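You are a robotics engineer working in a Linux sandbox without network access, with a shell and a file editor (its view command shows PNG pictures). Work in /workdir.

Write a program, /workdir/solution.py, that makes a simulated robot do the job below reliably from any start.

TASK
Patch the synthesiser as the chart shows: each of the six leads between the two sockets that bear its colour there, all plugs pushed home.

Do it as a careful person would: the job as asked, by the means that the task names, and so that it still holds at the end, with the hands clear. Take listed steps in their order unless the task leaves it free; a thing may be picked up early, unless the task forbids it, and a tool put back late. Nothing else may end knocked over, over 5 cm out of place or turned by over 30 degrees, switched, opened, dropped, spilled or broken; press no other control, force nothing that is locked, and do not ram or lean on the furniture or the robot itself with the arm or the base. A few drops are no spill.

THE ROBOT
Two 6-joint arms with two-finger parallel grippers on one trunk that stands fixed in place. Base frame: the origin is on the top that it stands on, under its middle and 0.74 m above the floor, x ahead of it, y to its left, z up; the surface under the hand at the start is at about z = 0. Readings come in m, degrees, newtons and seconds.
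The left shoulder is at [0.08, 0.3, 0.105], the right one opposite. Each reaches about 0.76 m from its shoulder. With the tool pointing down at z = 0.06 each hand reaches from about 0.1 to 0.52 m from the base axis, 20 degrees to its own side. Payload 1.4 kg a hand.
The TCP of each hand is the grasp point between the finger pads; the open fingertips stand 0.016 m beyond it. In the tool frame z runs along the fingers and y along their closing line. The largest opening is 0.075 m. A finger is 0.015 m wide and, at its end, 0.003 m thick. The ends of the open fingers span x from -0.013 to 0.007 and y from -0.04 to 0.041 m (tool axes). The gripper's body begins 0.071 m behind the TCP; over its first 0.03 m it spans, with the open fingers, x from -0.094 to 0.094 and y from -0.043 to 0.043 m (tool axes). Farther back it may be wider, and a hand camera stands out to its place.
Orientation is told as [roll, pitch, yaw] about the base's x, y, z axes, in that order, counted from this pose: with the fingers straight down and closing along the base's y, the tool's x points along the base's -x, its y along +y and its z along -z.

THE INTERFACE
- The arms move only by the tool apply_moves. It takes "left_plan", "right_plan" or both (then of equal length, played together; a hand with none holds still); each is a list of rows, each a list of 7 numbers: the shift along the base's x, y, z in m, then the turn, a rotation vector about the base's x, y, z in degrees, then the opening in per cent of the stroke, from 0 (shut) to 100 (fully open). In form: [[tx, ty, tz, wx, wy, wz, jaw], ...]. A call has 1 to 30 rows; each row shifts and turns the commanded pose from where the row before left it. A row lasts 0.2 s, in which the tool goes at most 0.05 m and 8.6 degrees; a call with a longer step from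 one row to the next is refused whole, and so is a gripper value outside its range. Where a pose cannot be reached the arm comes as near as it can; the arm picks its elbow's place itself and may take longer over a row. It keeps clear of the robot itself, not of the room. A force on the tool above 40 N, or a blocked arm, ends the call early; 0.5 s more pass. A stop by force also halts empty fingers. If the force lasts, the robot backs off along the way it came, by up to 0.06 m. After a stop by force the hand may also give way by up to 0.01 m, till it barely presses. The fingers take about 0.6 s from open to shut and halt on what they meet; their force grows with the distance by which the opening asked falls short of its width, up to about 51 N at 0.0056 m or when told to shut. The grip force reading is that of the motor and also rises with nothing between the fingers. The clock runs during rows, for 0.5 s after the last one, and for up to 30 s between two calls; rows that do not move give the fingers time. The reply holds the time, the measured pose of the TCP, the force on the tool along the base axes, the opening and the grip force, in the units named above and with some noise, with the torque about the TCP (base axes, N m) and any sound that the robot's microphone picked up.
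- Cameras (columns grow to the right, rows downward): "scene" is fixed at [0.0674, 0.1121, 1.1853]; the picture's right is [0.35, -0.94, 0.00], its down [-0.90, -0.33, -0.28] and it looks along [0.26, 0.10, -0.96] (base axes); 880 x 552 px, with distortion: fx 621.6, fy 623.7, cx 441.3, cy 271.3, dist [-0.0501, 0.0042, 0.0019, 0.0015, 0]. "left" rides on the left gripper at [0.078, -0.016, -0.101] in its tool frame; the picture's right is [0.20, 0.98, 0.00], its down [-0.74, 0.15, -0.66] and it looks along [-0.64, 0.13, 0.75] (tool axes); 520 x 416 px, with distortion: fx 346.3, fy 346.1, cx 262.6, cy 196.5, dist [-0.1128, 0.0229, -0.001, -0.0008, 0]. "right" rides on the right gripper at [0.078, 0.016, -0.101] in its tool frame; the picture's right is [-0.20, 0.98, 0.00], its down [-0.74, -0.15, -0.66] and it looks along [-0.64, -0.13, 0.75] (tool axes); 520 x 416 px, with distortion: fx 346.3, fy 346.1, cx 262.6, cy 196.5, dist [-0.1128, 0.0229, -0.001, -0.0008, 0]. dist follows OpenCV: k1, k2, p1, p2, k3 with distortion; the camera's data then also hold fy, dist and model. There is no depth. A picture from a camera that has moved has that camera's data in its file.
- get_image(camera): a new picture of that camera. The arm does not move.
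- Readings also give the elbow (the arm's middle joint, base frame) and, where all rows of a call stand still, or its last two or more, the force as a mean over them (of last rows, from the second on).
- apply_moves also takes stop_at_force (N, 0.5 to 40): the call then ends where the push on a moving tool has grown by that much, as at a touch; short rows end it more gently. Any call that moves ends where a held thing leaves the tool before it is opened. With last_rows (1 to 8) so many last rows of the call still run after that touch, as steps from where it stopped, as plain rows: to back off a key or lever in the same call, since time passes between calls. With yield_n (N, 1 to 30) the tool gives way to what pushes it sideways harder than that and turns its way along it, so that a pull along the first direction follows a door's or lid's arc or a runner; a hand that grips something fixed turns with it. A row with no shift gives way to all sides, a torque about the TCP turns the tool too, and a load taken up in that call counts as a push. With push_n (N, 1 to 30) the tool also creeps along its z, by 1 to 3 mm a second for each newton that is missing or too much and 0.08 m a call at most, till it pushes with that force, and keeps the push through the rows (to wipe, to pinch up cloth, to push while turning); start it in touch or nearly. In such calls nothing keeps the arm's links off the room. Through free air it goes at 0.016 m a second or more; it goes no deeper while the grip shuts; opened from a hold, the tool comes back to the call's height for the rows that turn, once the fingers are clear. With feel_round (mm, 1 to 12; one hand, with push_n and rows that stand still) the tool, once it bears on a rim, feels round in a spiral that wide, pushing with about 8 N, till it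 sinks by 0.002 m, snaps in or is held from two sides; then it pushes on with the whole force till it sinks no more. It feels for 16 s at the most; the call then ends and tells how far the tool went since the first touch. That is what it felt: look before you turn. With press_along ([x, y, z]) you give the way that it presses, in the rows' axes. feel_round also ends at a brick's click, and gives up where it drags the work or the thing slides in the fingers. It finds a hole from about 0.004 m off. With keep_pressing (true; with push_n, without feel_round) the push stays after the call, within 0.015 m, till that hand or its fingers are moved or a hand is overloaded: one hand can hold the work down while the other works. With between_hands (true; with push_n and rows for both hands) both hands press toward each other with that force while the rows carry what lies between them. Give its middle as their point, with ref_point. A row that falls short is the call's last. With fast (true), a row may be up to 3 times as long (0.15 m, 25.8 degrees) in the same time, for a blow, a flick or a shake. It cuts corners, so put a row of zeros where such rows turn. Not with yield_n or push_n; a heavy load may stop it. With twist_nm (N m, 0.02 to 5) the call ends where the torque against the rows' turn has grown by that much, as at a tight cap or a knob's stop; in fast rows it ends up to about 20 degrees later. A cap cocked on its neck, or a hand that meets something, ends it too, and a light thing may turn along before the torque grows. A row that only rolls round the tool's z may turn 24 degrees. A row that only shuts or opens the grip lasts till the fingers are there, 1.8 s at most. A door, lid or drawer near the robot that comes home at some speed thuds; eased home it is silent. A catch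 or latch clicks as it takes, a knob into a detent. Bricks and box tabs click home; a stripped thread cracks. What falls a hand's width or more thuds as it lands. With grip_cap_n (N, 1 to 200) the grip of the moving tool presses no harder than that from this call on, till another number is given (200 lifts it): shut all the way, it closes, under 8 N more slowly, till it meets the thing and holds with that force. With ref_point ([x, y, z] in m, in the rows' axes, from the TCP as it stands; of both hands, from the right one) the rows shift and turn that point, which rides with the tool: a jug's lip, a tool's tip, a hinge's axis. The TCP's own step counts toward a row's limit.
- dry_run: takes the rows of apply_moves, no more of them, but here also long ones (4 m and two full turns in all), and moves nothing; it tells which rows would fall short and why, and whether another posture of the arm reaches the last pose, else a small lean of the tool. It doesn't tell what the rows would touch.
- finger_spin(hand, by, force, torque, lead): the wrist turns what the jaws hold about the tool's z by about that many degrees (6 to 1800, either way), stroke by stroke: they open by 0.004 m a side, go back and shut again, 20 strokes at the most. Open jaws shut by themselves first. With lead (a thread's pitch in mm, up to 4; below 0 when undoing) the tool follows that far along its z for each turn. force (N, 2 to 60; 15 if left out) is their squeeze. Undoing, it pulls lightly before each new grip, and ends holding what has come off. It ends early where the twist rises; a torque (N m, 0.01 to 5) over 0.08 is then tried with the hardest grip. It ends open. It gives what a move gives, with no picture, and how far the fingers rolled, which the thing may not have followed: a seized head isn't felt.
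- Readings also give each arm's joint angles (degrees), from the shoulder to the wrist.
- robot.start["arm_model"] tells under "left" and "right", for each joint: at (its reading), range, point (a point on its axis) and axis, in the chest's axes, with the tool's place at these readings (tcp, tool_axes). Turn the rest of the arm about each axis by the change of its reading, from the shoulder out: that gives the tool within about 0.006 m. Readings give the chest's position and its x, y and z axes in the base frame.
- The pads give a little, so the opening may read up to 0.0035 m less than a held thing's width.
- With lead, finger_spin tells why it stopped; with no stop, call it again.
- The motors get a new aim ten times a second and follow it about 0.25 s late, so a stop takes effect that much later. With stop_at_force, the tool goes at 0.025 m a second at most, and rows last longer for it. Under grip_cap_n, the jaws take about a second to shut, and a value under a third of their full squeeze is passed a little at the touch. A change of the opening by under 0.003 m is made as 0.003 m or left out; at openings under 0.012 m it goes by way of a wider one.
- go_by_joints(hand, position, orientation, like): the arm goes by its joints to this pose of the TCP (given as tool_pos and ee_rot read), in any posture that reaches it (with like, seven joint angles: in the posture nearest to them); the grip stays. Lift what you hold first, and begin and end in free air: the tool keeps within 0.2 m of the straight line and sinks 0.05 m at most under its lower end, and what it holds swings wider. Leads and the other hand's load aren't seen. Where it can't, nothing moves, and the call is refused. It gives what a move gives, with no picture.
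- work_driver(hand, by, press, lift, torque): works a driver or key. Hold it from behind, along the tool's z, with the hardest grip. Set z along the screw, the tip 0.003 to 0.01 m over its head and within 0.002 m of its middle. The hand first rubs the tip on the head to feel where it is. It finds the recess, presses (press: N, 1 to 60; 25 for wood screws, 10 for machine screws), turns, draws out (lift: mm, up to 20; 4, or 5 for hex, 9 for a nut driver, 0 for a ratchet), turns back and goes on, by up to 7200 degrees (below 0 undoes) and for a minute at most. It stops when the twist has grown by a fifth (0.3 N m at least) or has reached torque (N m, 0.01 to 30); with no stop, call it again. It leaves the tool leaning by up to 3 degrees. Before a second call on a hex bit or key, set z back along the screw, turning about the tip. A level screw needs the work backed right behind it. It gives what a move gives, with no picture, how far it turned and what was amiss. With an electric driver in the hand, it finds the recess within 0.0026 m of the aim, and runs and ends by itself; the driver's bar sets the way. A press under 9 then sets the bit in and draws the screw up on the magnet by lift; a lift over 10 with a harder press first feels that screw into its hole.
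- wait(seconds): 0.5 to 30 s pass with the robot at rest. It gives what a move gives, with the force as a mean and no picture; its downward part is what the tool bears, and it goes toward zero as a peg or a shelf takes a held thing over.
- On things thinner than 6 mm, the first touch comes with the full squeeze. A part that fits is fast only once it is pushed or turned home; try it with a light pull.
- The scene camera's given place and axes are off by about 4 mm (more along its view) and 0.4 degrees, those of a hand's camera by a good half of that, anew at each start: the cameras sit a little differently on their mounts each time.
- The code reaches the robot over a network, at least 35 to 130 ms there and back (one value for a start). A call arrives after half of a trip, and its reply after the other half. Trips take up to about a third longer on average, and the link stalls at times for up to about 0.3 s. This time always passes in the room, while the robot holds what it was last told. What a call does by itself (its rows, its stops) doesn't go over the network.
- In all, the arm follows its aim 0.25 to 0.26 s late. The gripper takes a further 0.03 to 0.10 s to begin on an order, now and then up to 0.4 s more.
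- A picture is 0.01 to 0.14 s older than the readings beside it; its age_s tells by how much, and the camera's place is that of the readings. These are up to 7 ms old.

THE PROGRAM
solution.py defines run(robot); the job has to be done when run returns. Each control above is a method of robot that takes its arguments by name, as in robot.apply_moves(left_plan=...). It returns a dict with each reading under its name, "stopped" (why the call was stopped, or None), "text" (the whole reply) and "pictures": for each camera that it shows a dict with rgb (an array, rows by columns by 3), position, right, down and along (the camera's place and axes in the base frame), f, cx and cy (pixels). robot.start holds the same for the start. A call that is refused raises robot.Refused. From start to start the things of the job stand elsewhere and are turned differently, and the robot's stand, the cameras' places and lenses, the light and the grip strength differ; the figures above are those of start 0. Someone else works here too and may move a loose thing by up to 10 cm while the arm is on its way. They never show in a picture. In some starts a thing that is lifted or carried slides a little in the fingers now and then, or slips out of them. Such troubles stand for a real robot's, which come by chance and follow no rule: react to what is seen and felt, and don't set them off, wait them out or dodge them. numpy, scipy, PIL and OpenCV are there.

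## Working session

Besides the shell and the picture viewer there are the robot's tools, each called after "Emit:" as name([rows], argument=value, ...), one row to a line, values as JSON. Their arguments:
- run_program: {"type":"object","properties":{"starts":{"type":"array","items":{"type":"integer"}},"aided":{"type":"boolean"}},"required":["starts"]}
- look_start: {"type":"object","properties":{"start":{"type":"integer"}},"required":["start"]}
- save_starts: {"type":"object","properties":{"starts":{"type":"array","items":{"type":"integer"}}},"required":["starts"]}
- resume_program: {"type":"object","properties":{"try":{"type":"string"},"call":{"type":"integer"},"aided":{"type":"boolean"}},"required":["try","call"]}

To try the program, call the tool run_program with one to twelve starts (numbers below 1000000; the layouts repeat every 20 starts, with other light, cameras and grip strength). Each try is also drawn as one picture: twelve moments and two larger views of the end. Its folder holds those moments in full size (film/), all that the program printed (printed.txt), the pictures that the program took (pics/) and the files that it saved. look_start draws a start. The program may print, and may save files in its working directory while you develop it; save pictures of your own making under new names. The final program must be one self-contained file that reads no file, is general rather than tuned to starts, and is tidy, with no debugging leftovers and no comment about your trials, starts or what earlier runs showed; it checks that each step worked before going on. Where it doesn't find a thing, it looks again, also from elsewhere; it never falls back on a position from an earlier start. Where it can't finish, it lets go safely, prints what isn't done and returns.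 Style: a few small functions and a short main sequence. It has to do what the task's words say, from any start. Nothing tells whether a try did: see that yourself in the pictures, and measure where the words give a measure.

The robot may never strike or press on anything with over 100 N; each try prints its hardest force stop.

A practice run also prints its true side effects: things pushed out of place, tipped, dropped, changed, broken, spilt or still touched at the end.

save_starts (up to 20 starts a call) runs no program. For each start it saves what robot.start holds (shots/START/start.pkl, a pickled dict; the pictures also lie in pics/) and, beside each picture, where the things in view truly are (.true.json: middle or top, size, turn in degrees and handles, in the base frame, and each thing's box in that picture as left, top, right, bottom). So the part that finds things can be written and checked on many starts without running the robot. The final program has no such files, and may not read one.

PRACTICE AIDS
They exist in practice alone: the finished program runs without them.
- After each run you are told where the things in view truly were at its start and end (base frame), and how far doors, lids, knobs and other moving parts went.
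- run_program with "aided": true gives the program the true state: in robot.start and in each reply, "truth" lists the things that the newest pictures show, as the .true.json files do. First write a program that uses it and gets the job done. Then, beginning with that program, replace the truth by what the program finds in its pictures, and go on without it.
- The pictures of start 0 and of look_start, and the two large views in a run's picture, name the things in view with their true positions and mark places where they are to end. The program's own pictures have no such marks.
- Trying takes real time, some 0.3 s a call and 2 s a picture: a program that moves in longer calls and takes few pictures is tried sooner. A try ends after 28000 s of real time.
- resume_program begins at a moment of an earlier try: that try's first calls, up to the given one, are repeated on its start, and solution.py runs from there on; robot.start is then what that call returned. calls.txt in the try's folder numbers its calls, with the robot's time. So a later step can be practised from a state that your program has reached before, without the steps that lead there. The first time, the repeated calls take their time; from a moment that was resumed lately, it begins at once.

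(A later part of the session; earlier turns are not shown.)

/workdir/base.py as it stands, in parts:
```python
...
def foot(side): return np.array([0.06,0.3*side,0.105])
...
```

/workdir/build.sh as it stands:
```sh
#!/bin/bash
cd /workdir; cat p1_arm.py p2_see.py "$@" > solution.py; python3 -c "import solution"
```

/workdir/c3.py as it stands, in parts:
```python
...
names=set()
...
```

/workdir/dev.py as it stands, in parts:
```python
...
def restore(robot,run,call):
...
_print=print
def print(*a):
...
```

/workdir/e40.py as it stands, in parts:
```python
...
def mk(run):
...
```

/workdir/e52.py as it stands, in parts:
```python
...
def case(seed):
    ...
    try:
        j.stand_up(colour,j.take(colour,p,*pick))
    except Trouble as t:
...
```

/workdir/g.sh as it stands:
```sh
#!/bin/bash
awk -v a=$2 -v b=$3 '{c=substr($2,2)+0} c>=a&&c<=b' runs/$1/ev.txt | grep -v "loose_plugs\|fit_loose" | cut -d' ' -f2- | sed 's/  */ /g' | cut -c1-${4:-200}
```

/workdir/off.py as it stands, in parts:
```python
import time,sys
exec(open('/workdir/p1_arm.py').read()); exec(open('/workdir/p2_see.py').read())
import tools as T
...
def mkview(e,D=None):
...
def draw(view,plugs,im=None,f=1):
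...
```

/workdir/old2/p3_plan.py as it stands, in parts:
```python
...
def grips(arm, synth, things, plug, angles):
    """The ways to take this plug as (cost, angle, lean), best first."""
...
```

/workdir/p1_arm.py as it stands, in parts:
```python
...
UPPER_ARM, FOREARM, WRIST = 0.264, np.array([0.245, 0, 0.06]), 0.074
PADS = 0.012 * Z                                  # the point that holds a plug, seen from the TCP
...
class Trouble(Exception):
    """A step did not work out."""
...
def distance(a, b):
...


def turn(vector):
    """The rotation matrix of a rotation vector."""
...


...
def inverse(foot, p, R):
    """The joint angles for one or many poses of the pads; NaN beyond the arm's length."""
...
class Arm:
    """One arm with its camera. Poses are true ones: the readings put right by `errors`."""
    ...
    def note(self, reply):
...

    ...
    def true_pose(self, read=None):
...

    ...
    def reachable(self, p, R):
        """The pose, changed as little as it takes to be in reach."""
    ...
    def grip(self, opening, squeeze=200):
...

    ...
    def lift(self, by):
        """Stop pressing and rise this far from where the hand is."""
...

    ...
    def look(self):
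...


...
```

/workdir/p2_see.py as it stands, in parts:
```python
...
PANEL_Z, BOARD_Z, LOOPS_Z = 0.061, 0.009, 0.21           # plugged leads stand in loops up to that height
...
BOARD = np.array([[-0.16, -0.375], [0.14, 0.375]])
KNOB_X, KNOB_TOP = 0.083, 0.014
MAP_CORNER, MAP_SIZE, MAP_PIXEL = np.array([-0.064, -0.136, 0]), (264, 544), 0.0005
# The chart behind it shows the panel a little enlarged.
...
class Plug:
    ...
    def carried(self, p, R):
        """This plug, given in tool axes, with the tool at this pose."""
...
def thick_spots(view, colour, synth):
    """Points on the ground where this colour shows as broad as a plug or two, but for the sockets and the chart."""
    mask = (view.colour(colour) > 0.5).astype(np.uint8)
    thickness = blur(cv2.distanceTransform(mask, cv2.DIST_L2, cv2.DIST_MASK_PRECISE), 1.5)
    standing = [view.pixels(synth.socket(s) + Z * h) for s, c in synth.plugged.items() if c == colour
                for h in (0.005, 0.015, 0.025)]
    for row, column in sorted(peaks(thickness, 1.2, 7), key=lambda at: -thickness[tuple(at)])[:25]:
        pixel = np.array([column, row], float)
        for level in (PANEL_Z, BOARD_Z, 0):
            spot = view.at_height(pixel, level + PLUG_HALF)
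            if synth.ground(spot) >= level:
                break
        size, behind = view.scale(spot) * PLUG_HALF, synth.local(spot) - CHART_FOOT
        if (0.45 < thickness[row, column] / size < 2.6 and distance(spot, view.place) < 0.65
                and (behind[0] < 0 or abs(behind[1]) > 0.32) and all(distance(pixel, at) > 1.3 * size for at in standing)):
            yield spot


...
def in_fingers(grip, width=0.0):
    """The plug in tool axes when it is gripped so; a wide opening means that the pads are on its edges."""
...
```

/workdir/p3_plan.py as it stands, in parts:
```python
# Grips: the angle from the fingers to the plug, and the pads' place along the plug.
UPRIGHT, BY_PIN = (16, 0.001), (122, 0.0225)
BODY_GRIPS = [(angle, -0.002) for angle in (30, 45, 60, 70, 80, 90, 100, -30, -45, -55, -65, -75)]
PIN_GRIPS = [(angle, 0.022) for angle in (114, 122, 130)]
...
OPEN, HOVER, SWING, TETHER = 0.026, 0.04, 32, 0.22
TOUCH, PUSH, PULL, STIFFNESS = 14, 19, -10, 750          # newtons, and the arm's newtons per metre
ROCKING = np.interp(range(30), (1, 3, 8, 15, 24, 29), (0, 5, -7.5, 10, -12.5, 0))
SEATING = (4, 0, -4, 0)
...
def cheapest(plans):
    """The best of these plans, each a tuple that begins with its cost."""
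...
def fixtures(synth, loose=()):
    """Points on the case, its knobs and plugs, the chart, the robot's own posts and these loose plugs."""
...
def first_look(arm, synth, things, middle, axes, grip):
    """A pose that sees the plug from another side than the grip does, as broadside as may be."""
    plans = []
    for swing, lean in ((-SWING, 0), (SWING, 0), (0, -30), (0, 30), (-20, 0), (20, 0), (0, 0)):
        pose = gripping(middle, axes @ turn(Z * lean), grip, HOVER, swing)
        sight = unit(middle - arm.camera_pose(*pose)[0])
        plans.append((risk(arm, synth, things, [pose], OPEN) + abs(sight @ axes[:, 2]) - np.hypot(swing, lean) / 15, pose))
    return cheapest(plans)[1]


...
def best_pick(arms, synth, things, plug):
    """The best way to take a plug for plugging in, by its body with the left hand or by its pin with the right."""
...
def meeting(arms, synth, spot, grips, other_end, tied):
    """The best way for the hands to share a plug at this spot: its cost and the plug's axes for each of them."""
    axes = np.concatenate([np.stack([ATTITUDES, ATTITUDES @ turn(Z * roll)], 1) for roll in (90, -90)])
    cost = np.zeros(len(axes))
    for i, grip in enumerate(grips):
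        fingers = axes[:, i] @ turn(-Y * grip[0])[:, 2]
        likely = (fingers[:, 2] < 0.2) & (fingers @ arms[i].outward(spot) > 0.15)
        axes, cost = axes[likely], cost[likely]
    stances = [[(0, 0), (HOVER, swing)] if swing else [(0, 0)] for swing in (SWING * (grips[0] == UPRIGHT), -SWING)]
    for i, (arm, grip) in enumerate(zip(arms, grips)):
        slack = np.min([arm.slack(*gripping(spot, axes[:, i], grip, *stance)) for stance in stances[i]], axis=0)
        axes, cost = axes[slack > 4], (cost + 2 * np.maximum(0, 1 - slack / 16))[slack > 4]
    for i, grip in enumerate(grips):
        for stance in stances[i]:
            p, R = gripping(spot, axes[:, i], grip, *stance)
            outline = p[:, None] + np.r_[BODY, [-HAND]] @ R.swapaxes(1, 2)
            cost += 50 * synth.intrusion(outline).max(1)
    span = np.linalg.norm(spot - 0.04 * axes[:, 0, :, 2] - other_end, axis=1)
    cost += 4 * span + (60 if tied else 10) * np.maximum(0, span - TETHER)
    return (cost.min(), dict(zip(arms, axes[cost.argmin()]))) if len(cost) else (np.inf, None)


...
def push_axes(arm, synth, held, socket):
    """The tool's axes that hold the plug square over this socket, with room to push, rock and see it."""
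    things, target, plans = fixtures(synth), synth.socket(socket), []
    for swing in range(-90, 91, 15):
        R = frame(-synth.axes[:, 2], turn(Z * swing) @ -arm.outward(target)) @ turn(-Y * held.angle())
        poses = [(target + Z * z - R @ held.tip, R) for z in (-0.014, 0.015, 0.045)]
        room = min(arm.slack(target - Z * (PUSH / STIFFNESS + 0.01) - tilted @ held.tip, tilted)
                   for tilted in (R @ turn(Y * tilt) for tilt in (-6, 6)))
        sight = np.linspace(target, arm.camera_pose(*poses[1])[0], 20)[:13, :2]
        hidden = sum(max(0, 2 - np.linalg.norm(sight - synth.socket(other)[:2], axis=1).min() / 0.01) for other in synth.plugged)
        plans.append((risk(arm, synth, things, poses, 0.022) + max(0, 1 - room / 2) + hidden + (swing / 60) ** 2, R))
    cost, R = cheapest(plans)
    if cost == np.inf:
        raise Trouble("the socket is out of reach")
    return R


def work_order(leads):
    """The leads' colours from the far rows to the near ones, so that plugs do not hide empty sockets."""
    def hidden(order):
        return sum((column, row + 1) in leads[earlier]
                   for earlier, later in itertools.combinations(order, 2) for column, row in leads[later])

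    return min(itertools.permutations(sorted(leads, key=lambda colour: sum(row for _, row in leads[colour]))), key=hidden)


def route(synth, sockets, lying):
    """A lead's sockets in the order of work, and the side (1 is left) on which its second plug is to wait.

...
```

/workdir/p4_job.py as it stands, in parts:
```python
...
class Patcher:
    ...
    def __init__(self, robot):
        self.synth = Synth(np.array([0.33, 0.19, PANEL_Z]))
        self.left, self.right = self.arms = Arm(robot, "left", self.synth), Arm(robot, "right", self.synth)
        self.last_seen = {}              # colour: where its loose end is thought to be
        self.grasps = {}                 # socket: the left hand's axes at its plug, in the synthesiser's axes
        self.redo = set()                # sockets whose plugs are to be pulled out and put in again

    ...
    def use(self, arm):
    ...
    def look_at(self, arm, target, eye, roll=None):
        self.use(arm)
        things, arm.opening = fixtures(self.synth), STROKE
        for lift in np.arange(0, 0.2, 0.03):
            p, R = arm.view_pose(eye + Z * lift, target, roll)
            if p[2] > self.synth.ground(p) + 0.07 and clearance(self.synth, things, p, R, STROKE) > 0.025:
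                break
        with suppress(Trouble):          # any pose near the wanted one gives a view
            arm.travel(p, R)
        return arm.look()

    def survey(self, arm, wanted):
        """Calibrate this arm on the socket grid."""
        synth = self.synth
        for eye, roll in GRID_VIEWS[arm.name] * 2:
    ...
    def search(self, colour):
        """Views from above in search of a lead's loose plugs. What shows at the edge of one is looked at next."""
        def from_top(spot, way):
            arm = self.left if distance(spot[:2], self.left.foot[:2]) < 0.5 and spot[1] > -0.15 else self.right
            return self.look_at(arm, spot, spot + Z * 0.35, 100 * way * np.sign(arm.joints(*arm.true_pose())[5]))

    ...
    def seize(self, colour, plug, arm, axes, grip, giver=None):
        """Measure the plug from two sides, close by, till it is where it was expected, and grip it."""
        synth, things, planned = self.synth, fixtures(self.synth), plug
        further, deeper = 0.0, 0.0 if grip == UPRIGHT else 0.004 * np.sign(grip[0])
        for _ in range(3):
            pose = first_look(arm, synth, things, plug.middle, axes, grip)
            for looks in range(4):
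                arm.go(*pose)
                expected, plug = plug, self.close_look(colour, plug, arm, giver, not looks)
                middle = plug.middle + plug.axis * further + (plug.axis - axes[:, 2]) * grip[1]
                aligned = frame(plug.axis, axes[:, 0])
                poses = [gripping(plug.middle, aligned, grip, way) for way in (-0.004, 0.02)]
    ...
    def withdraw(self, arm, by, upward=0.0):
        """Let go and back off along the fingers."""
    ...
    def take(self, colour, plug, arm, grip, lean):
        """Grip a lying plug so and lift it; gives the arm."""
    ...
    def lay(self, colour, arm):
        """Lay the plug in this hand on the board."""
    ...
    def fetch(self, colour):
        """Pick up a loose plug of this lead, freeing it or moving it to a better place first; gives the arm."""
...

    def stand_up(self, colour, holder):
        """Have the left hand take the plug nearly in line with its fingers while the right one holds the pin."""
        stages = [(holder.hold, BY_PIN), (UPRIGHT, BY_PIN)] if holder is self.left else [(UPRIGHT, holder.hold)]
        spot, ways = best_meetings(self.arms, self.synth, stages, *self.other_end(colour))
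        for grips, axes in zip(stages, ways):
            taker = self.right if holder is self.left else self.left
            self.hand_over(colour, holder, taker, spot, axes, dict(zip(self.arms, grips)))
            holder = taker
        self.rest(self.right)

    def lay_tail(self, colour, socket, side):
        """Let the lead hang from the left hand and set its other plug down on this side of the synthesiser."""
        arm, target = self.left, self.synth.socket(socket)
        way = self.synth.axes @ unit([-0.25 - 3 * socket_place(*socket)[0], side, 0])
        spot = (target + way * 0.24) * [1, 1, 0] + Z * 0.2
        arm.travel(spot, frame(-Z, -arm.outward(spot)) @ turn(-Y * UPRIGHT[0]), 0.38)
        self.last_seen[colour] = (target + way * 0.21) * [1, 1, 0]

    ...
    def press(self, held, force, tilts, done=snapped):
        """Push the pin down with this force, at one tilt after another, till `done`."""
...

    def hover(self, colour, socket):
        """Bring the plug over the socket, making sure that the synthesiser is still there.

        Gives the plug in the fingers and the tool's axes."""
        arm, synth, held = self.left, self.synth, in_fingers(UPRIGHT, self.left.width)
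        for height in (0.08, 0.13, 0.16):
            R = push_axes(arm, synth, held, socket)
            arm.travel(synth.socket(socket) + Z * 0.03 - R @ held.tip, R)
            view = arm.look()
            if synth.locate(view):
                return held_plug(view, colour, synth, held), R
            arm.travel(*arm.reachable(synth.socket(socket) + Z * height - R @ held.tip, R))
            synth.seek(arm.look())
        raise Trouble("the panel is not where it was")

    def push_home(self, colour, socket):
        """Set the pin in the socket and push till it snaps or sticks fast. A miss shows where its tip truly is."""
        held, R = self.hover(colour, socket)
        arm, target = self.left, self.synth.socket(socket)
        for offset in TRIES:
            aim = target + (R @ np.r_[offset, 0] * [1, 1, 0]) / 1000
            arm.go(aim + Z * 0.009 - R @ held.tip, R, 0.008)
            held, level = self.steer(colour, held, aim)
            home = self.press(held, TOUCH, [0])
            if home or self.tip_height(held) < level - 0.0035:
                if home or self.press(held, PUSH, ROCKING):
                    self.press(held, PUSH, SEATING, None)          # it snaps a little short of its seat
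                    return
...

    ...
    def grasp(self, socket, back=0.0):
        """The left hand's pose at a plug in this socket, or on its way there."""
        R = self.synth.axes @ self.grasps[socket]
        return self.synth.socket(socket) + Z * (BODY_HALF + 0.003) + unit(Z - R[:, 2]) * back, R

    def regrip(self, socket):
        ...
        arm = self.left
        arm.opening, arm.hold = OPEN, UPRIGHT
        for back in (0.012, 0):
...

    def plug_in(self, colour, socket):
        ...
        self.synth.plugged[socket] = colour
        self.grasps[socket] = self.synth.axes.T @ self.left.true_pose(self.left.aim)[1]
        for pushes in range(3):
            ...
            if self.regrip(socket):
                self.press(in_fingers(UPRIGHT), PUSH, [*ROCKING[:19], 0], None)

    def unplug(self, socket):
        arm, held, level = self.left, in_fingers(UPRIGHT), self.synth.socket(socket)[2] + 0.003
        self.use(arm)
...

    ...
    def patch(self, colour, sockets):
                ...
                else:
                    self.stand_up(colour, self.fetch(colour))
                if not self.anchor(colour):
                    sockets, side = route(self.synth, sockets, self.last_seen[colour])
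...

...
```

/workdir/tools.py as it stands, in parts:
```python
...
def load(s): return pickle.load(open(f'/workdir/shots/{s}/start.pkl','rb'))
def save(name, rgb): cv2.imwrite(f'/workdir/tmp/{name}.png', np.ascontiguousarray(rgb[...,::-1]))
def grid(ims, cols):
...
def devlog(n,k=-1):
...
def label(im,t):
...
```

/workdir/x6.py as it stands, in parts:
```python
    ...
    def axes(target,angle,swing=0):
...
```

View /workdir/tmp/s.png

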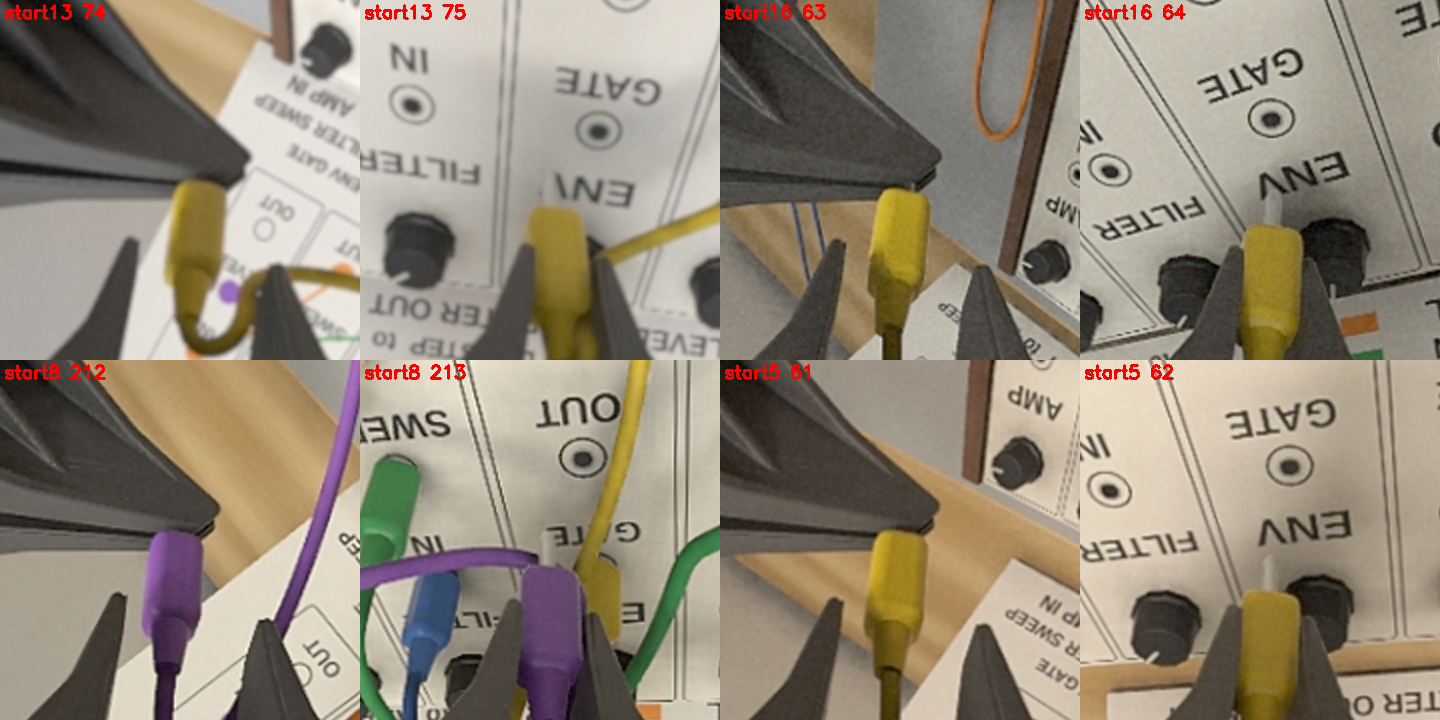

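```bash
cd /workdir
cat > x13.py <<'EOF'
def _exp(robot):
    job,S=restore(robot,'052_start16',655); colour=S['colour']; L,Rr=job.arms
    for a in job.arms: a.note(robot.start); a.aim=a.read
    L.opening=0; L.hold=UPRIGHT; Rr.opening=OPEN
    aL=L.true_pose()[1]@turn(Y*16); aR=Rr.true_pose()[1]@turn(Y*122)
    job.seize(colour,in_fingers(UPRIGHT).carried(*L.true_pose()),Rr,aR,BY_PIN,L)
    _print('right',Rr.width,'left',L.width)
    for k in range(4):
        job.withdraw(L,0.03); L.grip(OPEN)
        job.seize(colour,in_fingers(BY_PIN).carried(*Rr.true_pose()),L,aL,UPRIGHT,Rr)
        _print(k,L.width); L.look()
_run=_exp
EOF
./build.sh p3_plan.py p4_job.py dev.py x13.py
```

```text
(no output)
```

Emit:
resume_program(try="052_start16", call=713)

```text
start 16: the program ran to its end; ended at 1575 s after 91 calls; force stops 0; side effects: patch lead orange b is still touched; picture: runs/054_start16/film.png
truly, at the start (base frame, m): red lead middle [0.545, -0.299, 0.003]; red plug middle [0.436, -0.293, 0.006], turned 96.0 degrees; red plug middle [0.44, -0.327, 0.006], turned 96.0 degrees; yellow lead middle [0.36, 0.4, 0.012]; blue lead middle [0.644, -0.352, 0.003]; blue plug middle [0.536, -0.371, 0.006], turned 110.0 degrees; blue plug middle [0.549, -0.404, 0.006], turned 108.0 degrees; green lead middle [0.36, 0.33, 0.012]; purple lead middle [0.523, -0.403, 0.003]; purple plug middle [0.417, -0.381, 0.006], turned 87.0 degrees; purple plug middle [0.415, -0.416, 0.006], turned 87.0 degrees; orange lead middle [0.36, -0.13, 0.012]; orange plug middle [0.253, -0.113, 0.015], turned 90.0 degrees; orange plug middle [0.253, -0.147, 0.015], turned 90.0 degrees; patch tempo knob middle [0.449, 0.205, 0.068], turned to 60.0 degrees (shut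 0.0, open 270.0); patch tune knob middle [0.449, 0.159, 0.068], turned to 91.0 degrees (shut 0.0, open 270.0)
truly, at the end (base frame, m): red lead middle [0.466, 0.177, 0.082]; red plug middle [0.405, 0.204, 0.072], turned 163.0 degrees; red plug middle [0.405, 0.158, 0.072], turned 155.0 degrees; yellow lead middle [0.428, 0.129, 0.093]; yellow plug middle [0.369, 0.204, 0.072], turned 67.0 degrees; yellow plug middle [0.404, 0.066, 0.072], turned 148.0 degrees; blue lead middle [0.438, 0.103, 0.106]; blue plug middle [0.405, 0.02, 0.072], turned 134.0 degrees; blue plug middle [0.369, 0.158, 0.072], turned -122.0 degrees; green lead middle [0.396, 0.054, 0.119]; green plug middle [0.332, 0.112, 0.072], turned 55.0 degrees; green plug middle [0.368, 0.02, 0.072], turned -117.0 degrees; purple lead middle [0.523, -0.399, 0.003]; purple plug middle [0.416, -0.38, 0.006], turned 90.0 degrees; purple plug middle [0.415, -0.416, 0.006], turned 87.0 degrees; orange lead middle [0.263, -0.022, 0.12]
truly, parts that move: patch tempo knob turns from 0 (shut) to 270 (open) degrees: 60 at the start, 60 to 60 on the way, 60 at the end; patch tune knob turns from 0 (shut) to 270 (open) degrees: 91 at the start, 91 to 91 on the way, 91 at the end
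right 0.0019 left 0.0115
0 0.0111
1 0.0115
2 0.0126
t recent call last):
  File "solution.py", line 1660, in run
    try: _run(_Robot(robot))
         ~~~~^^^^^^^^^^^^^^^
  File "solution.py", line 1678, in _exp
    job.seize(colour,in_fingers(BY_PIN).carried(*Rr.true_pose()),L,aL,UPRIGHT,Rr)
    ~~~~~~~~~^^^^^^^^^^^^^^^^^^^^^^^^^^^^^^^^^^^^^^^^^^^^^^^^^^^^^^^^^^^^^^^^^^^^
  File "solution.py", line 1253, in seize
    raise Trouble(f"the {arm.name} hand did not get hold of the plug")
<run_path>.Trouble: the left hand did not get hold of the plug

plugged 8 views 23 calls 746 real 210
```

```bash
cd /workdir && ./g.sh 054_start16 0 999 170; cat > e54.py <<'EOF'
from off import *
D=T.devlog(sys.argv[1]); ims=[]
for i,e in enumerate(D['log']):
    if e['cam']=='left':
        v=mkview(e); ims.append(T.label(draw(v,[],f=1)[0:240,130:400],f'{i} w{e["width"]*1000:.1f}'))
T.save('s',T.grid(ims,6))
EOF
python3 e54.py 054
```

```text
c657 v0 refit rH d[-2. 0.5 2.8] t0 m0.89 [249. -57. 225.] h-73 d39 q[ 37 -22 8 68 27 -48]
c658 v0 ! None ['heard: thud']
c659 v1 refit rH d[-4.5 5.8 1.6] t10 m0.73 [254. -54. 221.] h-61 d36 q[ 15 -29 34 46 67 -64]
c661 v2 refit rH d[ 4.1 -1.5 -0.6] t7 m0.75 [250. -55. 221.] h-53 d33 q[ 15 -21 29 57 70 -86]
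c664 v2 grip right w0.0115
c669 v3 refit rH d[-0.8 2.7 9.1] t2 m0.74 [255. -59. 214.] h-55 d34 q[ 37 -24 12 66 28 -71]
c671 v4 refit rH d[-0.3 -5.9 -1.2] t2 m0.75 [255. -62. 220.] h-53 d33 q[ 13 -15 25 69 69 -103]
c673 v5 refit rH d[ 1.5 -0.2 -0.1] t4 m0.74 [253. -63. 219.] h-50 d31 q[ 12 -14 22 75 70 -110]
c676 v5 grip right w0.0019
c681 v6 refit lH d[ 5.4 -1.9 0.4] t15 m0.72 [258. -66. 220.] h-60 d19 q[-57 -18 19 41 3 -98]
c683 v7 refit lH d[1.3 1. 0.6] t15 m0.80 [257. -68. 220.] h-53 d33 q[-65 -27 50 -8 19 -77]
c685 v8 refit lH d[-0.6 -0.2 -0.2] t2 m0.68 [258. -67. 220.] h-55 d32 q[-69 -20 31 19 28 -79]
c688 v8 grip left w0.0111
c694 v10 refit lH d[ 4.7 -1.6 0.4] t12 m0.71 [258. -66. 219.] h-59 d21 q[-56 -18 19 41 2 -98]
c696 v11 refit lH d[ 0.7 -0.8 -0.2] t2 m0.53 [258. -66. 220.] h-61 d23 q[-66 -26 46 -2 21 -76]
c699 v11 grip left w0.0115
c705 v13 refit lH d[ 2.6 -0.9 0.1] t17 m0.78 [258. -64. 217.] h-60 d16 q[-57 -18 20 41 3 -99]
c707 v14 refit lH d[-0.8 -0.1 -0.2] t2 m0.75 [258. -64. 217.] h-62 d17 q[-56 -16 23 29 1 -69]
c710 v14 grip left w0.0126
c716 v16 refit lH d[3.4 0.1 2. ] t19 m0.77 [258. -67. 216.] h-59 d14 q[-57 -18 19 41 3 -98]
c718 v17 refit lH d[-0.7 0.3 -0.1] t1 m0.70 [258. -66. 216.] h-58 d16 q[-57 -17 23 30 0 -70]
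c721 v17 grip left w0.0067
c726 v18 refit lH d[ 3.1 -2.1 -0.4] t10 m0.82 [258. -67. 219.] h-52 d24 q[-57 -17 18 41 3 -98]
c728 v19 refit lH d[-3.6 2.2 0.4] t4 m0.75 [258. -66. 215.] h-54 d20 q[-70 -24 42 3 31 -77]
c731 v19 grip left w0.0059
c736 v20 refit lH d[-1.7 -0.9 -1.2] t10 m0.85 [258. -63. 215.] h-49 d29 q[-43 -22 36 14 -25 -65]
c738 v21 refit lH d[2.1 2.6 1.3] t9 m0.81 [256. -67. 215.] h-53 d21 q[-72 -22 37 13 34 -78]
c740 v22 refit lH d[-0. -0.6 -0.3] t1 m0.79 [257. -66. 215.] h-53 d21 q[-71 -24 47 -4 30 -75]
c743 v22 grip left w0.0056
```

View /workdir/tmp/s.png

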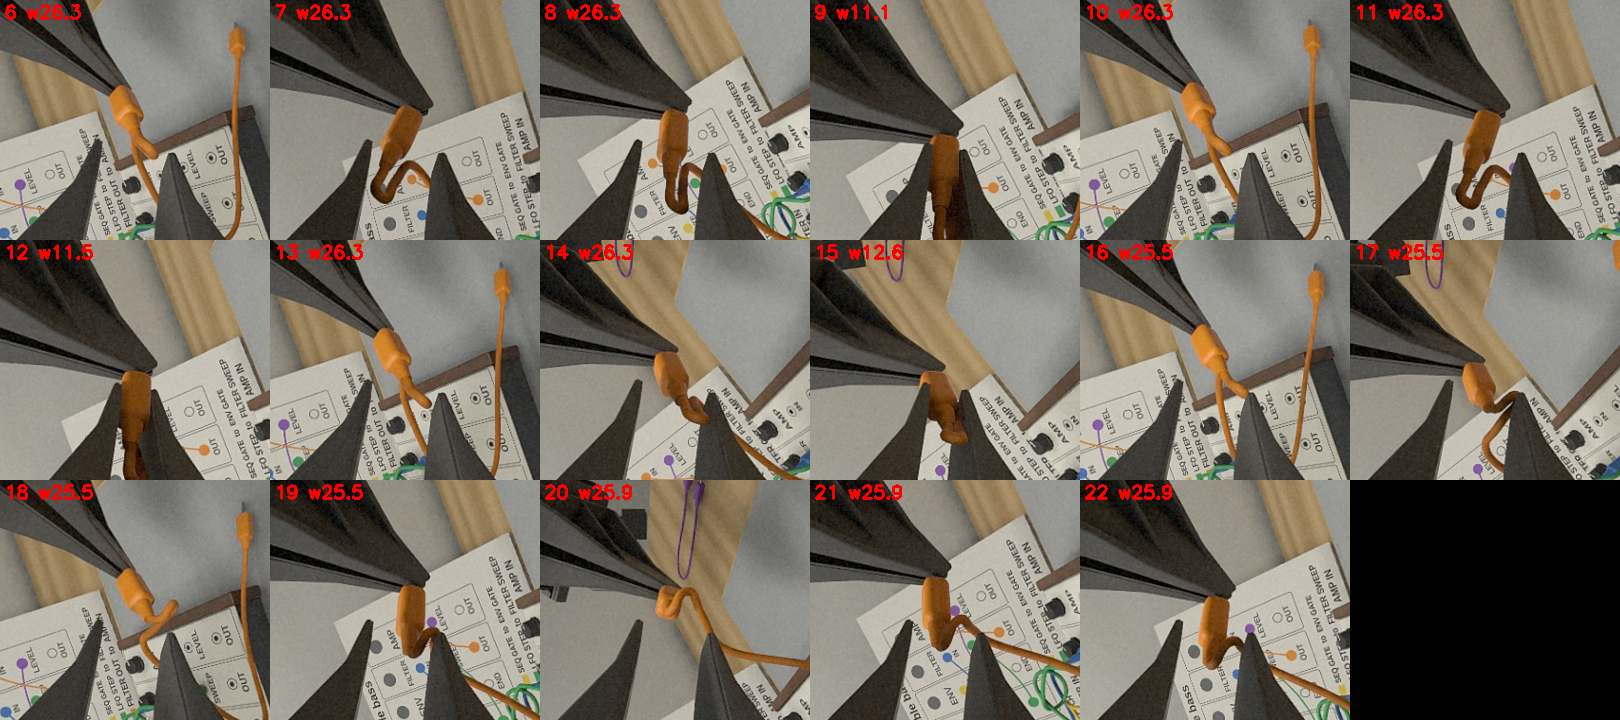

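```bash
cd /workdir
cat > e55.py <<'EOF'
import pickle,glob,numpy as np
for r in sorted(glob.glob('runs/0[45]*_start*/log.pkl')):
    D=pickle.load(open(r,'rb')); first={}; out=set()
    starts={}
    for l in open(r.replace('log.pkl','ev.txt')):
        if '----- start' in l: starts.setdefault(l.split()[-1],int(l.split()[2][1:]))
    for i,e in enumerate(D['log']):
        for t in e['truth'] or []:
            n=t['name']; c=n.split()[0]
            if n.endswith('plug'): continue
            if i<=starts.get(c,999):
                p=first.setdefault(n,np.array(t['centre']))
                d=np.linalg.norm(p-t['centre'])
                if d>0.012 and n not in out: out.add(n); print(r[5:-8],n,i,starts.get(c),p,t['centre'])
print(sorted(first))
EOF
python3 e55.py
```

```text
044_start0 purple lead 94 116 [ 0.631 -0.237  0.005] [0.504, -0.162, 0.03]
044_start7 green lead 46 170 [0.338 0.333 0.012] [0.338, 0.318, 0.012]
050_start12 purple lead 90 153 [ 0.431 -0.343  0.003] [0.369, -0.108, 0.096]
050_start17 purple lead 81 163 [ 0.621 -0.323  0.004] [0.476, -0.227, 0.014]
050_start2 blue lead 27 79 [ 0.498 -0.151  0.004] [0.418, -0.027, 0.034]
050_start9 blue lead 24 81 [ 0.447 -0.152  0.005] [0.375, -0.083, 0.141]
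052_start11 purple lead 84 161 [ 0.44  -0.31   0.005] [0.416, -0.216, 0.008]
052_start8 blue lead 30 85 [ 0.45  -0.272  0.003] [0.367, -0.112, 0.089]
[]
```

```bash
cd /workdir && mkdir -p old6 && cp p?_*.py dev.py old6/ && python3 - <<'EOF'
import re
def sub(f,a,b,n=1):
    s=open(f).read(); assert s.count(a)>=1,(f,a); assert n!=1 or s.count(a)==1,(f,a,s.count(a)); open(f,'w').write(s.replace(a,b))
P='p3_plan.py'; J='p4_job.py'; S='p2_see.py'
sub(P,"UPRIGHT, BY_PIN = (16, 0.001), (122, 0.0225)\n","BY_PIN = 122, 0.0225\nUPRIGHT_GRIPS = [(angle, 0.001) for angle in (16, 22, 28, 34)]\n")
sub(P,"((-SWING, 0), (SWING, 0), (0, -30), (0, 30), (-20, 0), (20, 0), (0, 0))","((0, 0), (-SWING, 0), (SWING, 0), (0, -30), (0, 30), (-20, 0), (20, 0))")
sub(P,"np.hypot(swing, lean) / 15, pose))\n    return cheapest(plans)[1]","np.hypot(swing, lean) / 15, pose))\n    return arm.reachable(*cheapest(plans)[1])")
sub(P,"    stances = [[(0, 0), (HOVER, swing)] if swing else [(0, 0)] for swing in (SWING * (grips[0] == UPRIGHT), -SWING)]\n",
"    stances = [[(0, 0), (HOVER / 2, 0), (HOVER, swing)] if swing else [(0, 0)]\n               for swing in (SWING * (grips[0] in UPRIGHT_GRIPS), -SWING)]\n")
sub(P,'''    return R


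def work_order''','''    return R


def upright_grip(arm, synth, sockets):
    """The grip most in line with the fingers that brings these sockets into reach."""
    for grip in UPRIGHT_GRIPS:
        with suppress(Trouble):
            for socket in sockets:
                push_axes(arm, synth, in_fingers(grip), socket)
            return grip
    raise Trouble("a socket is out of reach")


def work_order''')
sub(J,"0.0 if grip == UPRIGHT else","0.0 if grip in UPRIGHT_GRIPS else")
sub(J,"def stand_up(self, colour, holder):","def stand_up(self, colour, holder, upright):")
sub(J,"[(holder.hold, BY_PIN), (UPRIGHT, BY_PIN)] if holder is self.left else [(UPRIGHT, holder.hold)]","[(holder.hold, BY_PIN), (upright, BY_PIN)] if holder is self.left else [(upright, holder.hold)]")
sub(J,"turn(-Y * UPRIGHT[0]), 0.38)","turn(-Y * arm.hold[0]), 0.38)")
sub(J,"in_fingers(UPRIGHT, self.left.width)","in_fingers(self.left.hold, self.left.width)")
sub(J,"# socket: the left hand's axes at its plug, in the synthesiser's axes","# socket: the left hand's grip on its plug and its axes, in the synthesiser's")
sub(J,"R = self.synth.axes @ self.grasps[socket]\n","R = self.synth.axes @ self.grasps[socket][1]\n")
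sub(J,"arm.opening, arm.hold = OPEN, UPRIGHT","arm.opening, arm.hold = OPEN, self.grasps[socket][0]")
sub(J,"self.grasps[socket] = self.synth.axes.T @","self.grasps[socket] = self.left.hold, self.synth.axes.T @")
sub(J,"self.press(in_fingers(UPRIGHT), PUSH, [*ROCKING[:19], 0], None)","self.seat(in_fingers(self.left.hold), [*ROCKING[:19], 0])")
sub(J,"self.press(held, PUSH, SEATING, None)          # it snaps","self.seat(held, SEATING)          # it snaps")
sub(J,'''    def hover(self''','''    def seat(self, held, tilts):
        """Push on a plug that is nearly home. The jolt of its last slip may stop the arm."""
        with suppress(Trouble):
            self.press(held, PUSH, tilts, None)

    def hover(self''')
sub(J,"self.left, in_fingers(UPRIGHT), self.synth.socket(socket)[2]","self.left, in_fingers(self.grasps[socket][0]), self.synth.socket(socket)[2]")
sub(J,'''                    self.stand_up(colour, self.fetch(colour))
''','''                    grip = upright_grip(self.left, self.synth, set(sockets) - set(self.synth.plugged))
                    self.stand_up(colour, self.fetch(colour), grip)
''')
sub(J,'''                with suppress(Trouble):
                    self.use(arm)
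                with suppress(Trouble):
                    arm.lift(0.02)
                    self.lay(colour, arm)
''','''                with suppress(Trouble):
                    self.use(arm)
                with suppress(Trouble):
                    arm.lift(0.02)
                with suppress(Trouble):
                    self.lay(colour, arm)
''')
sub(J,"arm = self.left if distance(spot[:2], self.left.foot[:2]) < 0.5 and spot[1] > -0.15 else self.right",
"near_left = distance(spot[:2], self.left.foot[:2]) < 0.5\n            arm = self.left if spot[1] > (-0.15 if near_left else 0.1) else self.right")
sub(S,'''        if (0.45 < thickness[row, column] / size < 2.6 and distance(spot, view.place) < 0.65
''','''        if (0.45 < thickness[row, column] / size < 2.6 and distance(spot, view.place) < 0.65 and behind[1] < LEFT_BOUND
''')
sub(S,"KNOB_X, KNOB_TOP = 0.083, 0.014\n","LEFT_BOUND = 0.44                                        # no lead lies farther to the left\nKNOB_X, KNOB_TOP = 0.083, 0.014\n")
EOF
grep -n "UPRIGHT\b" p*.py dev.py; cat > e56.py <<'EOF'
from e40 import *
ORDER=[(0,0),(1,0),(0,1),(3,0),(4,0),(1,1),(2,2),(4,1),(5,0),(4,2),(5,1),(3,1)]
D,s,arms=mk('052_start16')
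for x in (0.26,0.28,0.30,0.34,0.37,0.39,0.41):
    row=[]
    for y in (0.05,0.08,0.2,0.3,0.33):
        s.origin=np.array([x,y,PANEL_Z]); s.plugged={}; t=''
        for so in ORDER:
            try: t+=str(UPRIGHT_GRIPS.index(upright_grip(arms[0],s,[so]))).replace('0','.')
            except Trouble: t+='X'
            s.plugged[so]=1
        row.append(t)
    print(x,*row,flush=True)
EOF
python3 e56.py; python3 - <<'EOF'
import pickle,glob,numpy as np
for r in sorted(glob.glob('/workdir/runs/05[02]_start*/log.pkl')):
    D=pickle.load(open(r,'rb')); print(r[14:-8],D['origin'][:2].round(3),D['log'][0]['foot'].round(3),round(np.degrees(np.arctan2(D['axes'][1,0],D['axes'][0,0])),1))
EOF
```

```text
0.26 ............ ............ ............ ............ ............
0.28 ............ ............ ............ ............ ............
0.3 ............ ............ ............ ............ ............
0.34 ........1... ............ ............ ............ ............
0.37 ....1...2.1. ........1... ............ ............ ............
0.39 ....1...2.1. ........1.1. ............ ............ ............
0.41 ...12..13.2. ....1...2.1. ............ ............ ............
050_start10 [0.343 0.241] [0.06  0.3   0.105] 2.0
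050_start12 [0.317 0.137] [0.06  0.3   0.105] -0.4
050_start17 [0.349 0.191] [0.06  0.3   0.105] 1.4
050_start2 [0.359 0.288] [0.06  0.3   0.105] 1.3
050_start3 [0.32  0.143] [0.06  0.3   0.105] 0.1
050_start5 [0.342 0.19 ] [0.06  0.3   0.105] 0.0
050_start7 [0.35  0.094] [0.06  0.3   0.105] 1.1
050_start9 [0.307 0.291] [0.06  0.3   0.105] 1.5
052_start11 [0.31  0.186] [0.06  0.3   0.105] -0.5
052_start13 [0.321 0.294] [0.06  0.3   0.105] 0.1
052_start15 [0.369 0.191] [0.06  0.3   0.105] 0.2
052_start16 [0.368 0.09 ] [0.06  0.3   0.105] 0.2
052_start18 [0.354 0.193] [0.06  0.3   0.105] 0.8
052_start19 [0.334 0.133] [0.06  0.3   0.105] 1.0
052_start4 [0.308 0.136] [0.06  0.3   0.105] 0.7
052_start6 [0.367 0.291] [0.06  0.3   0.105] 0.1
052_start8 [0.319 0.142] [0.06  0.3   0.105] 0.4
```

```bash
cd /workdir && sed -i 's/j.stand_up(colour,j.take(colour,p,\*pick))/j.stand_up(colour,j.take(colour,p,*pick),UPRIGHT_GRIPS[[0,0,1,2][seed%4]])/' e52.py && (timeout 550 python3 e52.py 0 130 > tmp/a.txt 2>&1 &  timeout 550 python3 e52.py 130 260 > tmp/b.txt 2>&1; wait); cat tmp/a.txt tmp/b.txt
```

```text
7 nopick [0.1498 0.355  0.017 ]
72 nopick [ 0.3215 -0.419   0.006 ]
235 nopick [ 0.4241 -0.1534  0.017 ]
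```

```bash
cd /workdir && cat > e57.py <<'EOF'
from e52 import *
from scipy.spatial.distance import cdist
def balls(a,p,R):
    q=inverse(a.foot,p,R); base=turn(q[0]*Z); up,fo,wr=(base@turn(x*Y) for x in np.cumsum(q[1:4]))
    s=a.foot+0.02*base[:,0]; e=s+UPPER_ARM*up[:,2]; w=e+fo@FOREARM; w2=w+WRIST*wr[:,0]; e2=e+fo[:,2]*0.06
    B=[(x,0.035,'up') for x in np.linspace(s,e,8)]+[(x,0.03,'fore') for x in np.linspace(e2,w,8)]+[(x,0.035,'wr') for x in np.linspace(w,w2,3)]
    B+=[(p+R@[-0.044,0,z],0.035,'roll') for z in(-0.18,-0.15,-0.12)]+[(p+R@[-0.044,y,-0.09],0.025,'body') for y in(-0.025,0,0.025)]+[(p+R@[x,0,-0.09],0.02,'body') for x in(-0.075,0)]
    B+=[(p+R@[x,0,-0.115],0.008,'rod') for x in (0.02,0.04,0.06)]+[(p+R@[0.08,0.016*np.sign(-a.foot[1]),-0.115],0.018,'cam')]
    return np.array([b[0] for b in B]),np.array([b[1] for b in B]),[b[2] for b in B]
WORST=[]; CUR=[None]
def send(a,rows,**k):
    j=CUR[0]; o=j.right if a is j.left else j.left; C,r,n=balls(o,*o.read); p,R=a.read; p=p-R@PADS
    for row in rows:
        p=p+row[:3]; R=turn(row[3:])@R; C2,r2,n2=balls(a,p+R@PADS,R); d=cdist(C2,C)-r2[:,None]-r; i=np.unravel_index(d.argmin(),d.shape)
        f=sys._getframe(1); names=[]
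        while f and f.f_code.co_name!='<module>': names.append(f.f_code.co_name); f=f.f_back
        WORST.append((round(d.min()*1000),a.name,n2[i[0]],n[i[1]],'<'.join(x for x in names if x not in('<genexpr>','follow'))))
    a.read=p+R@PADS,R; a.width=a.opening or (0.002 if a.hold[1]>0.012 else 0.011); return ''
Arm.send=send
for seed in range(int(sys.argv[1]),int(sys.argv[2])):
    run,j,colour,n,p=case(seed); CUR[0]=j; WORST.clear()
    cost,*pick=best_pick(j.arms,j.synth,fixtures(j.synth),p)
    if cost==np.inf: continue
    try: j.stand_up(colour,j.take(colour,p,*pick),UPRIGHT_GRIPS[0])
    except Trouble as t: print(seed,t)
    print(*min(WORST),seed,n,pick[0].name,pick[1][0],flush=True)
EOF
(timeout 550 python3 e57.py 0 120 > tmp/a.txt 2>&1 &  timeout 550 python3 e57.py 120 240 > tmp/b.txt 2>&1; wait); cat tmp/a.txt tmp/b.txt | sort -n | head -20; cat tmp/a.txt tmp/b.txt | wc -l
```

```text
4 left cam cam travel<hand_over<stand_up 66 11 left 70
30 left cam cam travel<hand_over<stand_up 215 10 left 100
35 left cam cam travel<hand_over<stand_up 115 8 left 90
39 left body body grip<withdraw<hand_over<stand_up 236 9 left -75
39 right body body go<seize<hand_over<stand_up 119 11 left -75
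39 right body body go<seize<hand_over<stand_up 163 9 left -75
39 right body body go<seize<hand_over<stand_up 234 9 left -75
42 left body body grip<withdraw<hand_over<stand_up 2 3 left -75
42 left cam cam travel<hand_over<stand_up 140 8 left 90
42 right body body go<seize<hand_over<stand_up 121 7 left -75
44 left body up travel<take 183 11 left -65
44 right body body go<seize<hand_over<stand_up 145 7 left -75
44 right body body go<seize<hand_over<stand_up 43 7 left -75
45 left body body grip<withdraw<hand_over<stand_up 178 9 left -75
45 left cam cam travel<hand_over<stand_up 123 8 left 90
46 left body body grip<withdraw<hand_over<stand_up 218 11 left -75
47 left cam cam travel<hand_over<stand_up 210 8 left 90
48 left body body grip<withdraw<hand_over<stand_up 111 1 left -75
48 left cam cam travel<hand_over<stand_up 27 8 left 90
48 right body body go<seize<hand_over<stand_up 98 11 left -75
237
```

```bash
cd /workdir && ./build.sh p3_plan.py p4_job.py && awk 'length>120{print FILENAME":"FNR":"length}' p?_*.py | tr '\n' ' '; python3 -m pyflakes solution.py; python3 - <<'EOF'
import re,collections,ast
s=open('/workdir/solution.py').read()
c=collections.Counter(n.id if isinstance(n,ast.Name) else n.attr if isinstance(n,ast.Attribute) else n.name if isinstance(n,(ast.FunctionDef,ast.ClassDef)) else n.arg if isinstance(n,ast.arg) else None for n in ast.walk(ast.parse(s)))
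print([k for k,v in c.items() if v==1 and k and re.search(r'(def |class |^|, |self\.)'+k+r'\b( =|\(|,)',s,re.M)])
EOF
```

```text
p2_see.py:424:123 p2_see.py:511:123 p3_plan.py:18:127 p3_plan.py:76:123 p3_plan.py:97:121 p3_plan.py:118:127 p3_plan.py:121:123 p3_plan.py:185:129 p3_plan.py:209:122 p4_job.py:139:128 p4_job.py:140:126 p4_job.py:162:121 p4_job.py:276:133 p4_job.py:491:134 ['run', 'Slerp']
python3.13: No module named pyflakes
```

```bash
cd /workdir && grep -h PRINT runs/0[45]*_start*/ev.txt | sed 's/.*: //' | sort | uniq -c; grep -c "thud" runs/05[02]_start*/ev.txt | grep -v ":0"; for r in 052_start13 052_start8 052_start19; do python3 sum.py $r | cut -c1-200; done
```

```text
      6 None.
      2 neither hand can get at the plug.
      1 no loose plug of this lead was found.
      4 the force on the tool passed its limit at 40 N (the readings are from after the stop); the commanded pose is now the measured one.
      1 the left arm stopped short.
      1 the left hand cannot reach [ 0.45  -0.199  0.038].
      1 the left hand cannot reach [0.261 0.236 0.206].
      1 the left hand did not get hold of the plug.
      4 the plug does not lie as it seemed to.
      1 the plug has come out of its socket.
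      9 the plug is not in the fingers.
      3 the plug is not where it should be.
      2 the right arm stopped short.
      1 the right hand cannot reach [ 0.359 -0.192  0.229].
      1 the right hand cannot reach [ 0.364 -0.188  0.189].
      2 the right hand did not get hold of the plug.
      4 the socket is out of reach.
runs/052_start16/ev.txt:3
## 052_start13
c40 red: v19[377 -89 1] h-175 d10 La90l12 M194 v22rH(-1,2,7)t22m.92.....-4.3 push3 s-0.1 g1.0 => (00) 241/388
c105 red: v34[319 647 24] h124 d6 La80 M205...-2.2|(-3.1,-0.7)...3.8|(4.0,1.4)..-0.3|(-1.4,-0.1)..-4.3 push1 s-1.9 g1.0 => (10) 373/612
c180 yellow: v56[205 623 20] h-180 d1 La90 M406 rw031...-4.7 push3 s-0.4 g2.0 => (01) 486/850
c236 yellow: v68[320 667 13] h79 d-8 La-75 M198 v71rH(0,0,1)t27m.88 lw12.....3.1|(3.6,0.8)....-1.1|(3.1,-1.1)...-1.2|(2.5,1.7)....0.1|(1.1,-0.9)....-4.1 push19 s-0.2 g2.0 => (30) 669/1318
c358 blue: v102[434 -162 2] h177 d3 Ra122 M193.....-7.6 push3 s-0.1 g1.0 => (40) 776/1535
c411 blue: v115[324 57 20] h-134 d15 lw156 La80 M140 v118rH(4,-4,-1)t23m.90 lw158....-6.5 push3 s0.0 g0.5 => (11) 890/1705
c471 green: v129[205 552 19] h180 d2 La90 M389 v131rH(2,1,2)t30m.70 rw041....-6.7 push2 s-6.2 g1.0 => (22) 1008/1940
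c528 green: v142[285 504 23] h144 d11 La90 M204...-7.2 push1 s-1.2 g1.0 => (41) 1114/2147
c580 orange: <stopped in row 13 (right hand): the arm was blocke> v155REJECT [361 820 13] h69 d25 La100 M209.....-1.8|(-2.3,0.4)....-8.6 push1 s-1.2 g1.0 => (50) 1324/2481
c678 orange: v182[377 3 15] h-111 d3 La90 M123...-5.0 push3 s-0.4 g0.5 => (42) 1434/2679
c734 purple: v194[493 -288 5] h-156 d-8 Ra114 M257...-5.6 push1 s-1.4 g0.5 => (51) 1526/2874
c777 purple: v204[293 -56 16] h-124 d3 La80 M144...-4.6 push3 s-0.3 g0.5 => (31) 1634/3102
 SEEK True [315.2 304.5 61.1] SEEK True [320.7 293.6 61] INSPECT redo set() n12
## 052_start8
c56 red: v28[444 -244 3] h-163 d5 Ra114 M262 lw152....-6.7 push3 s-0.4 g2.0 => (00) 234/358
c103 red: v40[382 399 21] h110 d18 La70 M197...-3.6 push3 s-0.3 g1.5 => (10) 350/553
c159 yellow: v52[200 434 16] h-180 d-2 La90 M315 
    !! c186 v55 the left hand cannot reach [0.261 0.236 0.206].
    LAY right a122 at [188 78 15]c192 yellow: v58[187 103 17] h-100 d11 La-75 M209....-5.0 push4 s0.0 g1.5 => (30) 573/875
c254 yellow: v71[339 -140 20] h-112 d10 v71lL(0,-0,-0)t23m.78 lw152 La-45l12 M121 v73rH(-3,4,4)t36m.92 lw156...-0.9|(-1.8,0.2)..-4.7 push4 s-0.3 g4.0 lw152 push20! g3.5 push20! g1.5 => (01) 777/1223
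c373 blue: v88[390 -228 11] h-99 d10 Ra114 M174.....-5.6 push4 s-0.2 g2.0 => (40) 881/1467
c423 blue: v101[369 -94 21] h-118 d19 La70 M122.....-1.1|(-3.6,0.4)..-6.1 push4 s0.4 g1.0 => (11) 1026/1731
c495 green: v118[200 395 13] h-178 d1 La90l12 M299.bbbb-7.2 push1 s-2.4 g2.0 => (22) 1158/1969
c556 green: v132[296 389 22] h114 d20 La70 M168.....-6.7 push5 s-0.5 g1.0 => (41) 1272/2196
c617 orange: v146[210 -98 16] h-178 d2 La90 M209....-1.8|(-3.4,1.9)...3.9|(4.2,-1.5)....0.0|(-2.2,0.7)....-0.1|(3.3,-2.6)....-6.8 push5 s-0.1 g1.5 => (50) 1439/2569
c720 orange: v178[324 -177 14] h-108 d3 Ra114 M123....1.0|(-0.9,1.2)..-3.4 push3 s-1.2 g2.0 => (42) 1539/2791
c773 purple: v192[516 -386 2] h149 d-8 Ra114 M408....4.2|(4.1,-2.7)..-6.6 push2 s-0.6 g1.5 => (51) 1656/3039
c827 purple: v206[271 -226 13] h-97 d19 v206lL(-1,8,-0)t15m.67 La-45 M126 lw125.....-6.1 push7 s-1.1 g2.5 lw121 push20! g1.5 => (31) 1833/3519
 INSPECT redo set() n12
## 052_start19
c35 red: v18[430 -279 6] h178 d3 Ra114 M234...-4.2|(-3.4,0.6)....2.2|(5.0,-0.3)....-2.5|(-1.0,0.2)..-5.7 push2 s-0.4 g1.5 => (00) 222/405
c109 red: v41[329 500 8] h111 d9 La80 M192...-0.8|(-1.1,-0.1)...-8.7 push3 s-0.5 g1.5 => (10) 345/612
c174 yellow: v57[212 459 16] h-179 d-3 La90 M275.....-7.8 push3 s-0.7 g2.0 => (01) 471/833
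c236 yellow: v71[256 463 16] h115 d6 La80 M188 rw027.....-6.5 push4 s-0.2 g2.0 => (30) 590/1027
c298 blue: v86[530 -309 4] h-178 d-6 Ra114 M345.....-4.5 push4 s-0.5 g1.5 => (40) 696/1229
c351 blue: v98[318 -174 21] h-123 d7 Ra114 M122....-9.1 push3 s-0.7 g1.5 => (11) 789/1446
c398 green: v109[217 388 13] h180 d3 La80 M290 rw024.....-6.5 push1 s-1.5 g1.5 => (22) 913/1709
c459 green: v123[296 350 19] h127 d22 La80 M139.....-6.0 push3 s-1.0 g1.5 => (41) 1027/1924
c518 orange: <None ['right hand out of reach, approached as far > La100 M212.....-4.9 push5 s-0.5 g1.5 => (50) 1206/2200
c599 orange: v157[347 -237 14] h-119 d3 v157lL(-4,7,2)t13m.77 v158lL(12,-15,-12)t21m.47 v159lL(9,-6,-15)t20m.59 
    !! c613 v159 the plug does not lie as it seemed to.
   c613 orange: v162[347 -238 14] h-92 d19 v163lL(1,3,-1)t27m.81 
    !! c627 v163 the plug does not lie as it seemed to.
   c627 orange: v166[348 -237 14] h-119 d3 v166lL(-5,8,2)t18m.85 La-55l24 M123.....-6.0 push5 s-2.2 g0.5 => (42) 1420/2544
c693 purple: v180[376 -418 4] h176 d2 Ra114 M356.....-2.6 push4 s-0.2 g1.5 => (51) 1547/2791
c757 purple: v195[308 -234 17] h-112 d3 v195lL(-2,7,-0)t5m.75 La-55l12 M121 v197rH(10,2,6)t7m.88.....-4.7 push2 <stopped in row 3 (left hand): the force on the too> 
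    !! c813 v205 the left arm stopped short.
    <pop> LAY left a16 at [203 172 32]c818 purple: v208[231 179 20] h175 d15 La100l-12 M121.....-5.9 push4 s-0.1 g1.0 => (31) 1795/3381
 INSPECT redo set() n12
```

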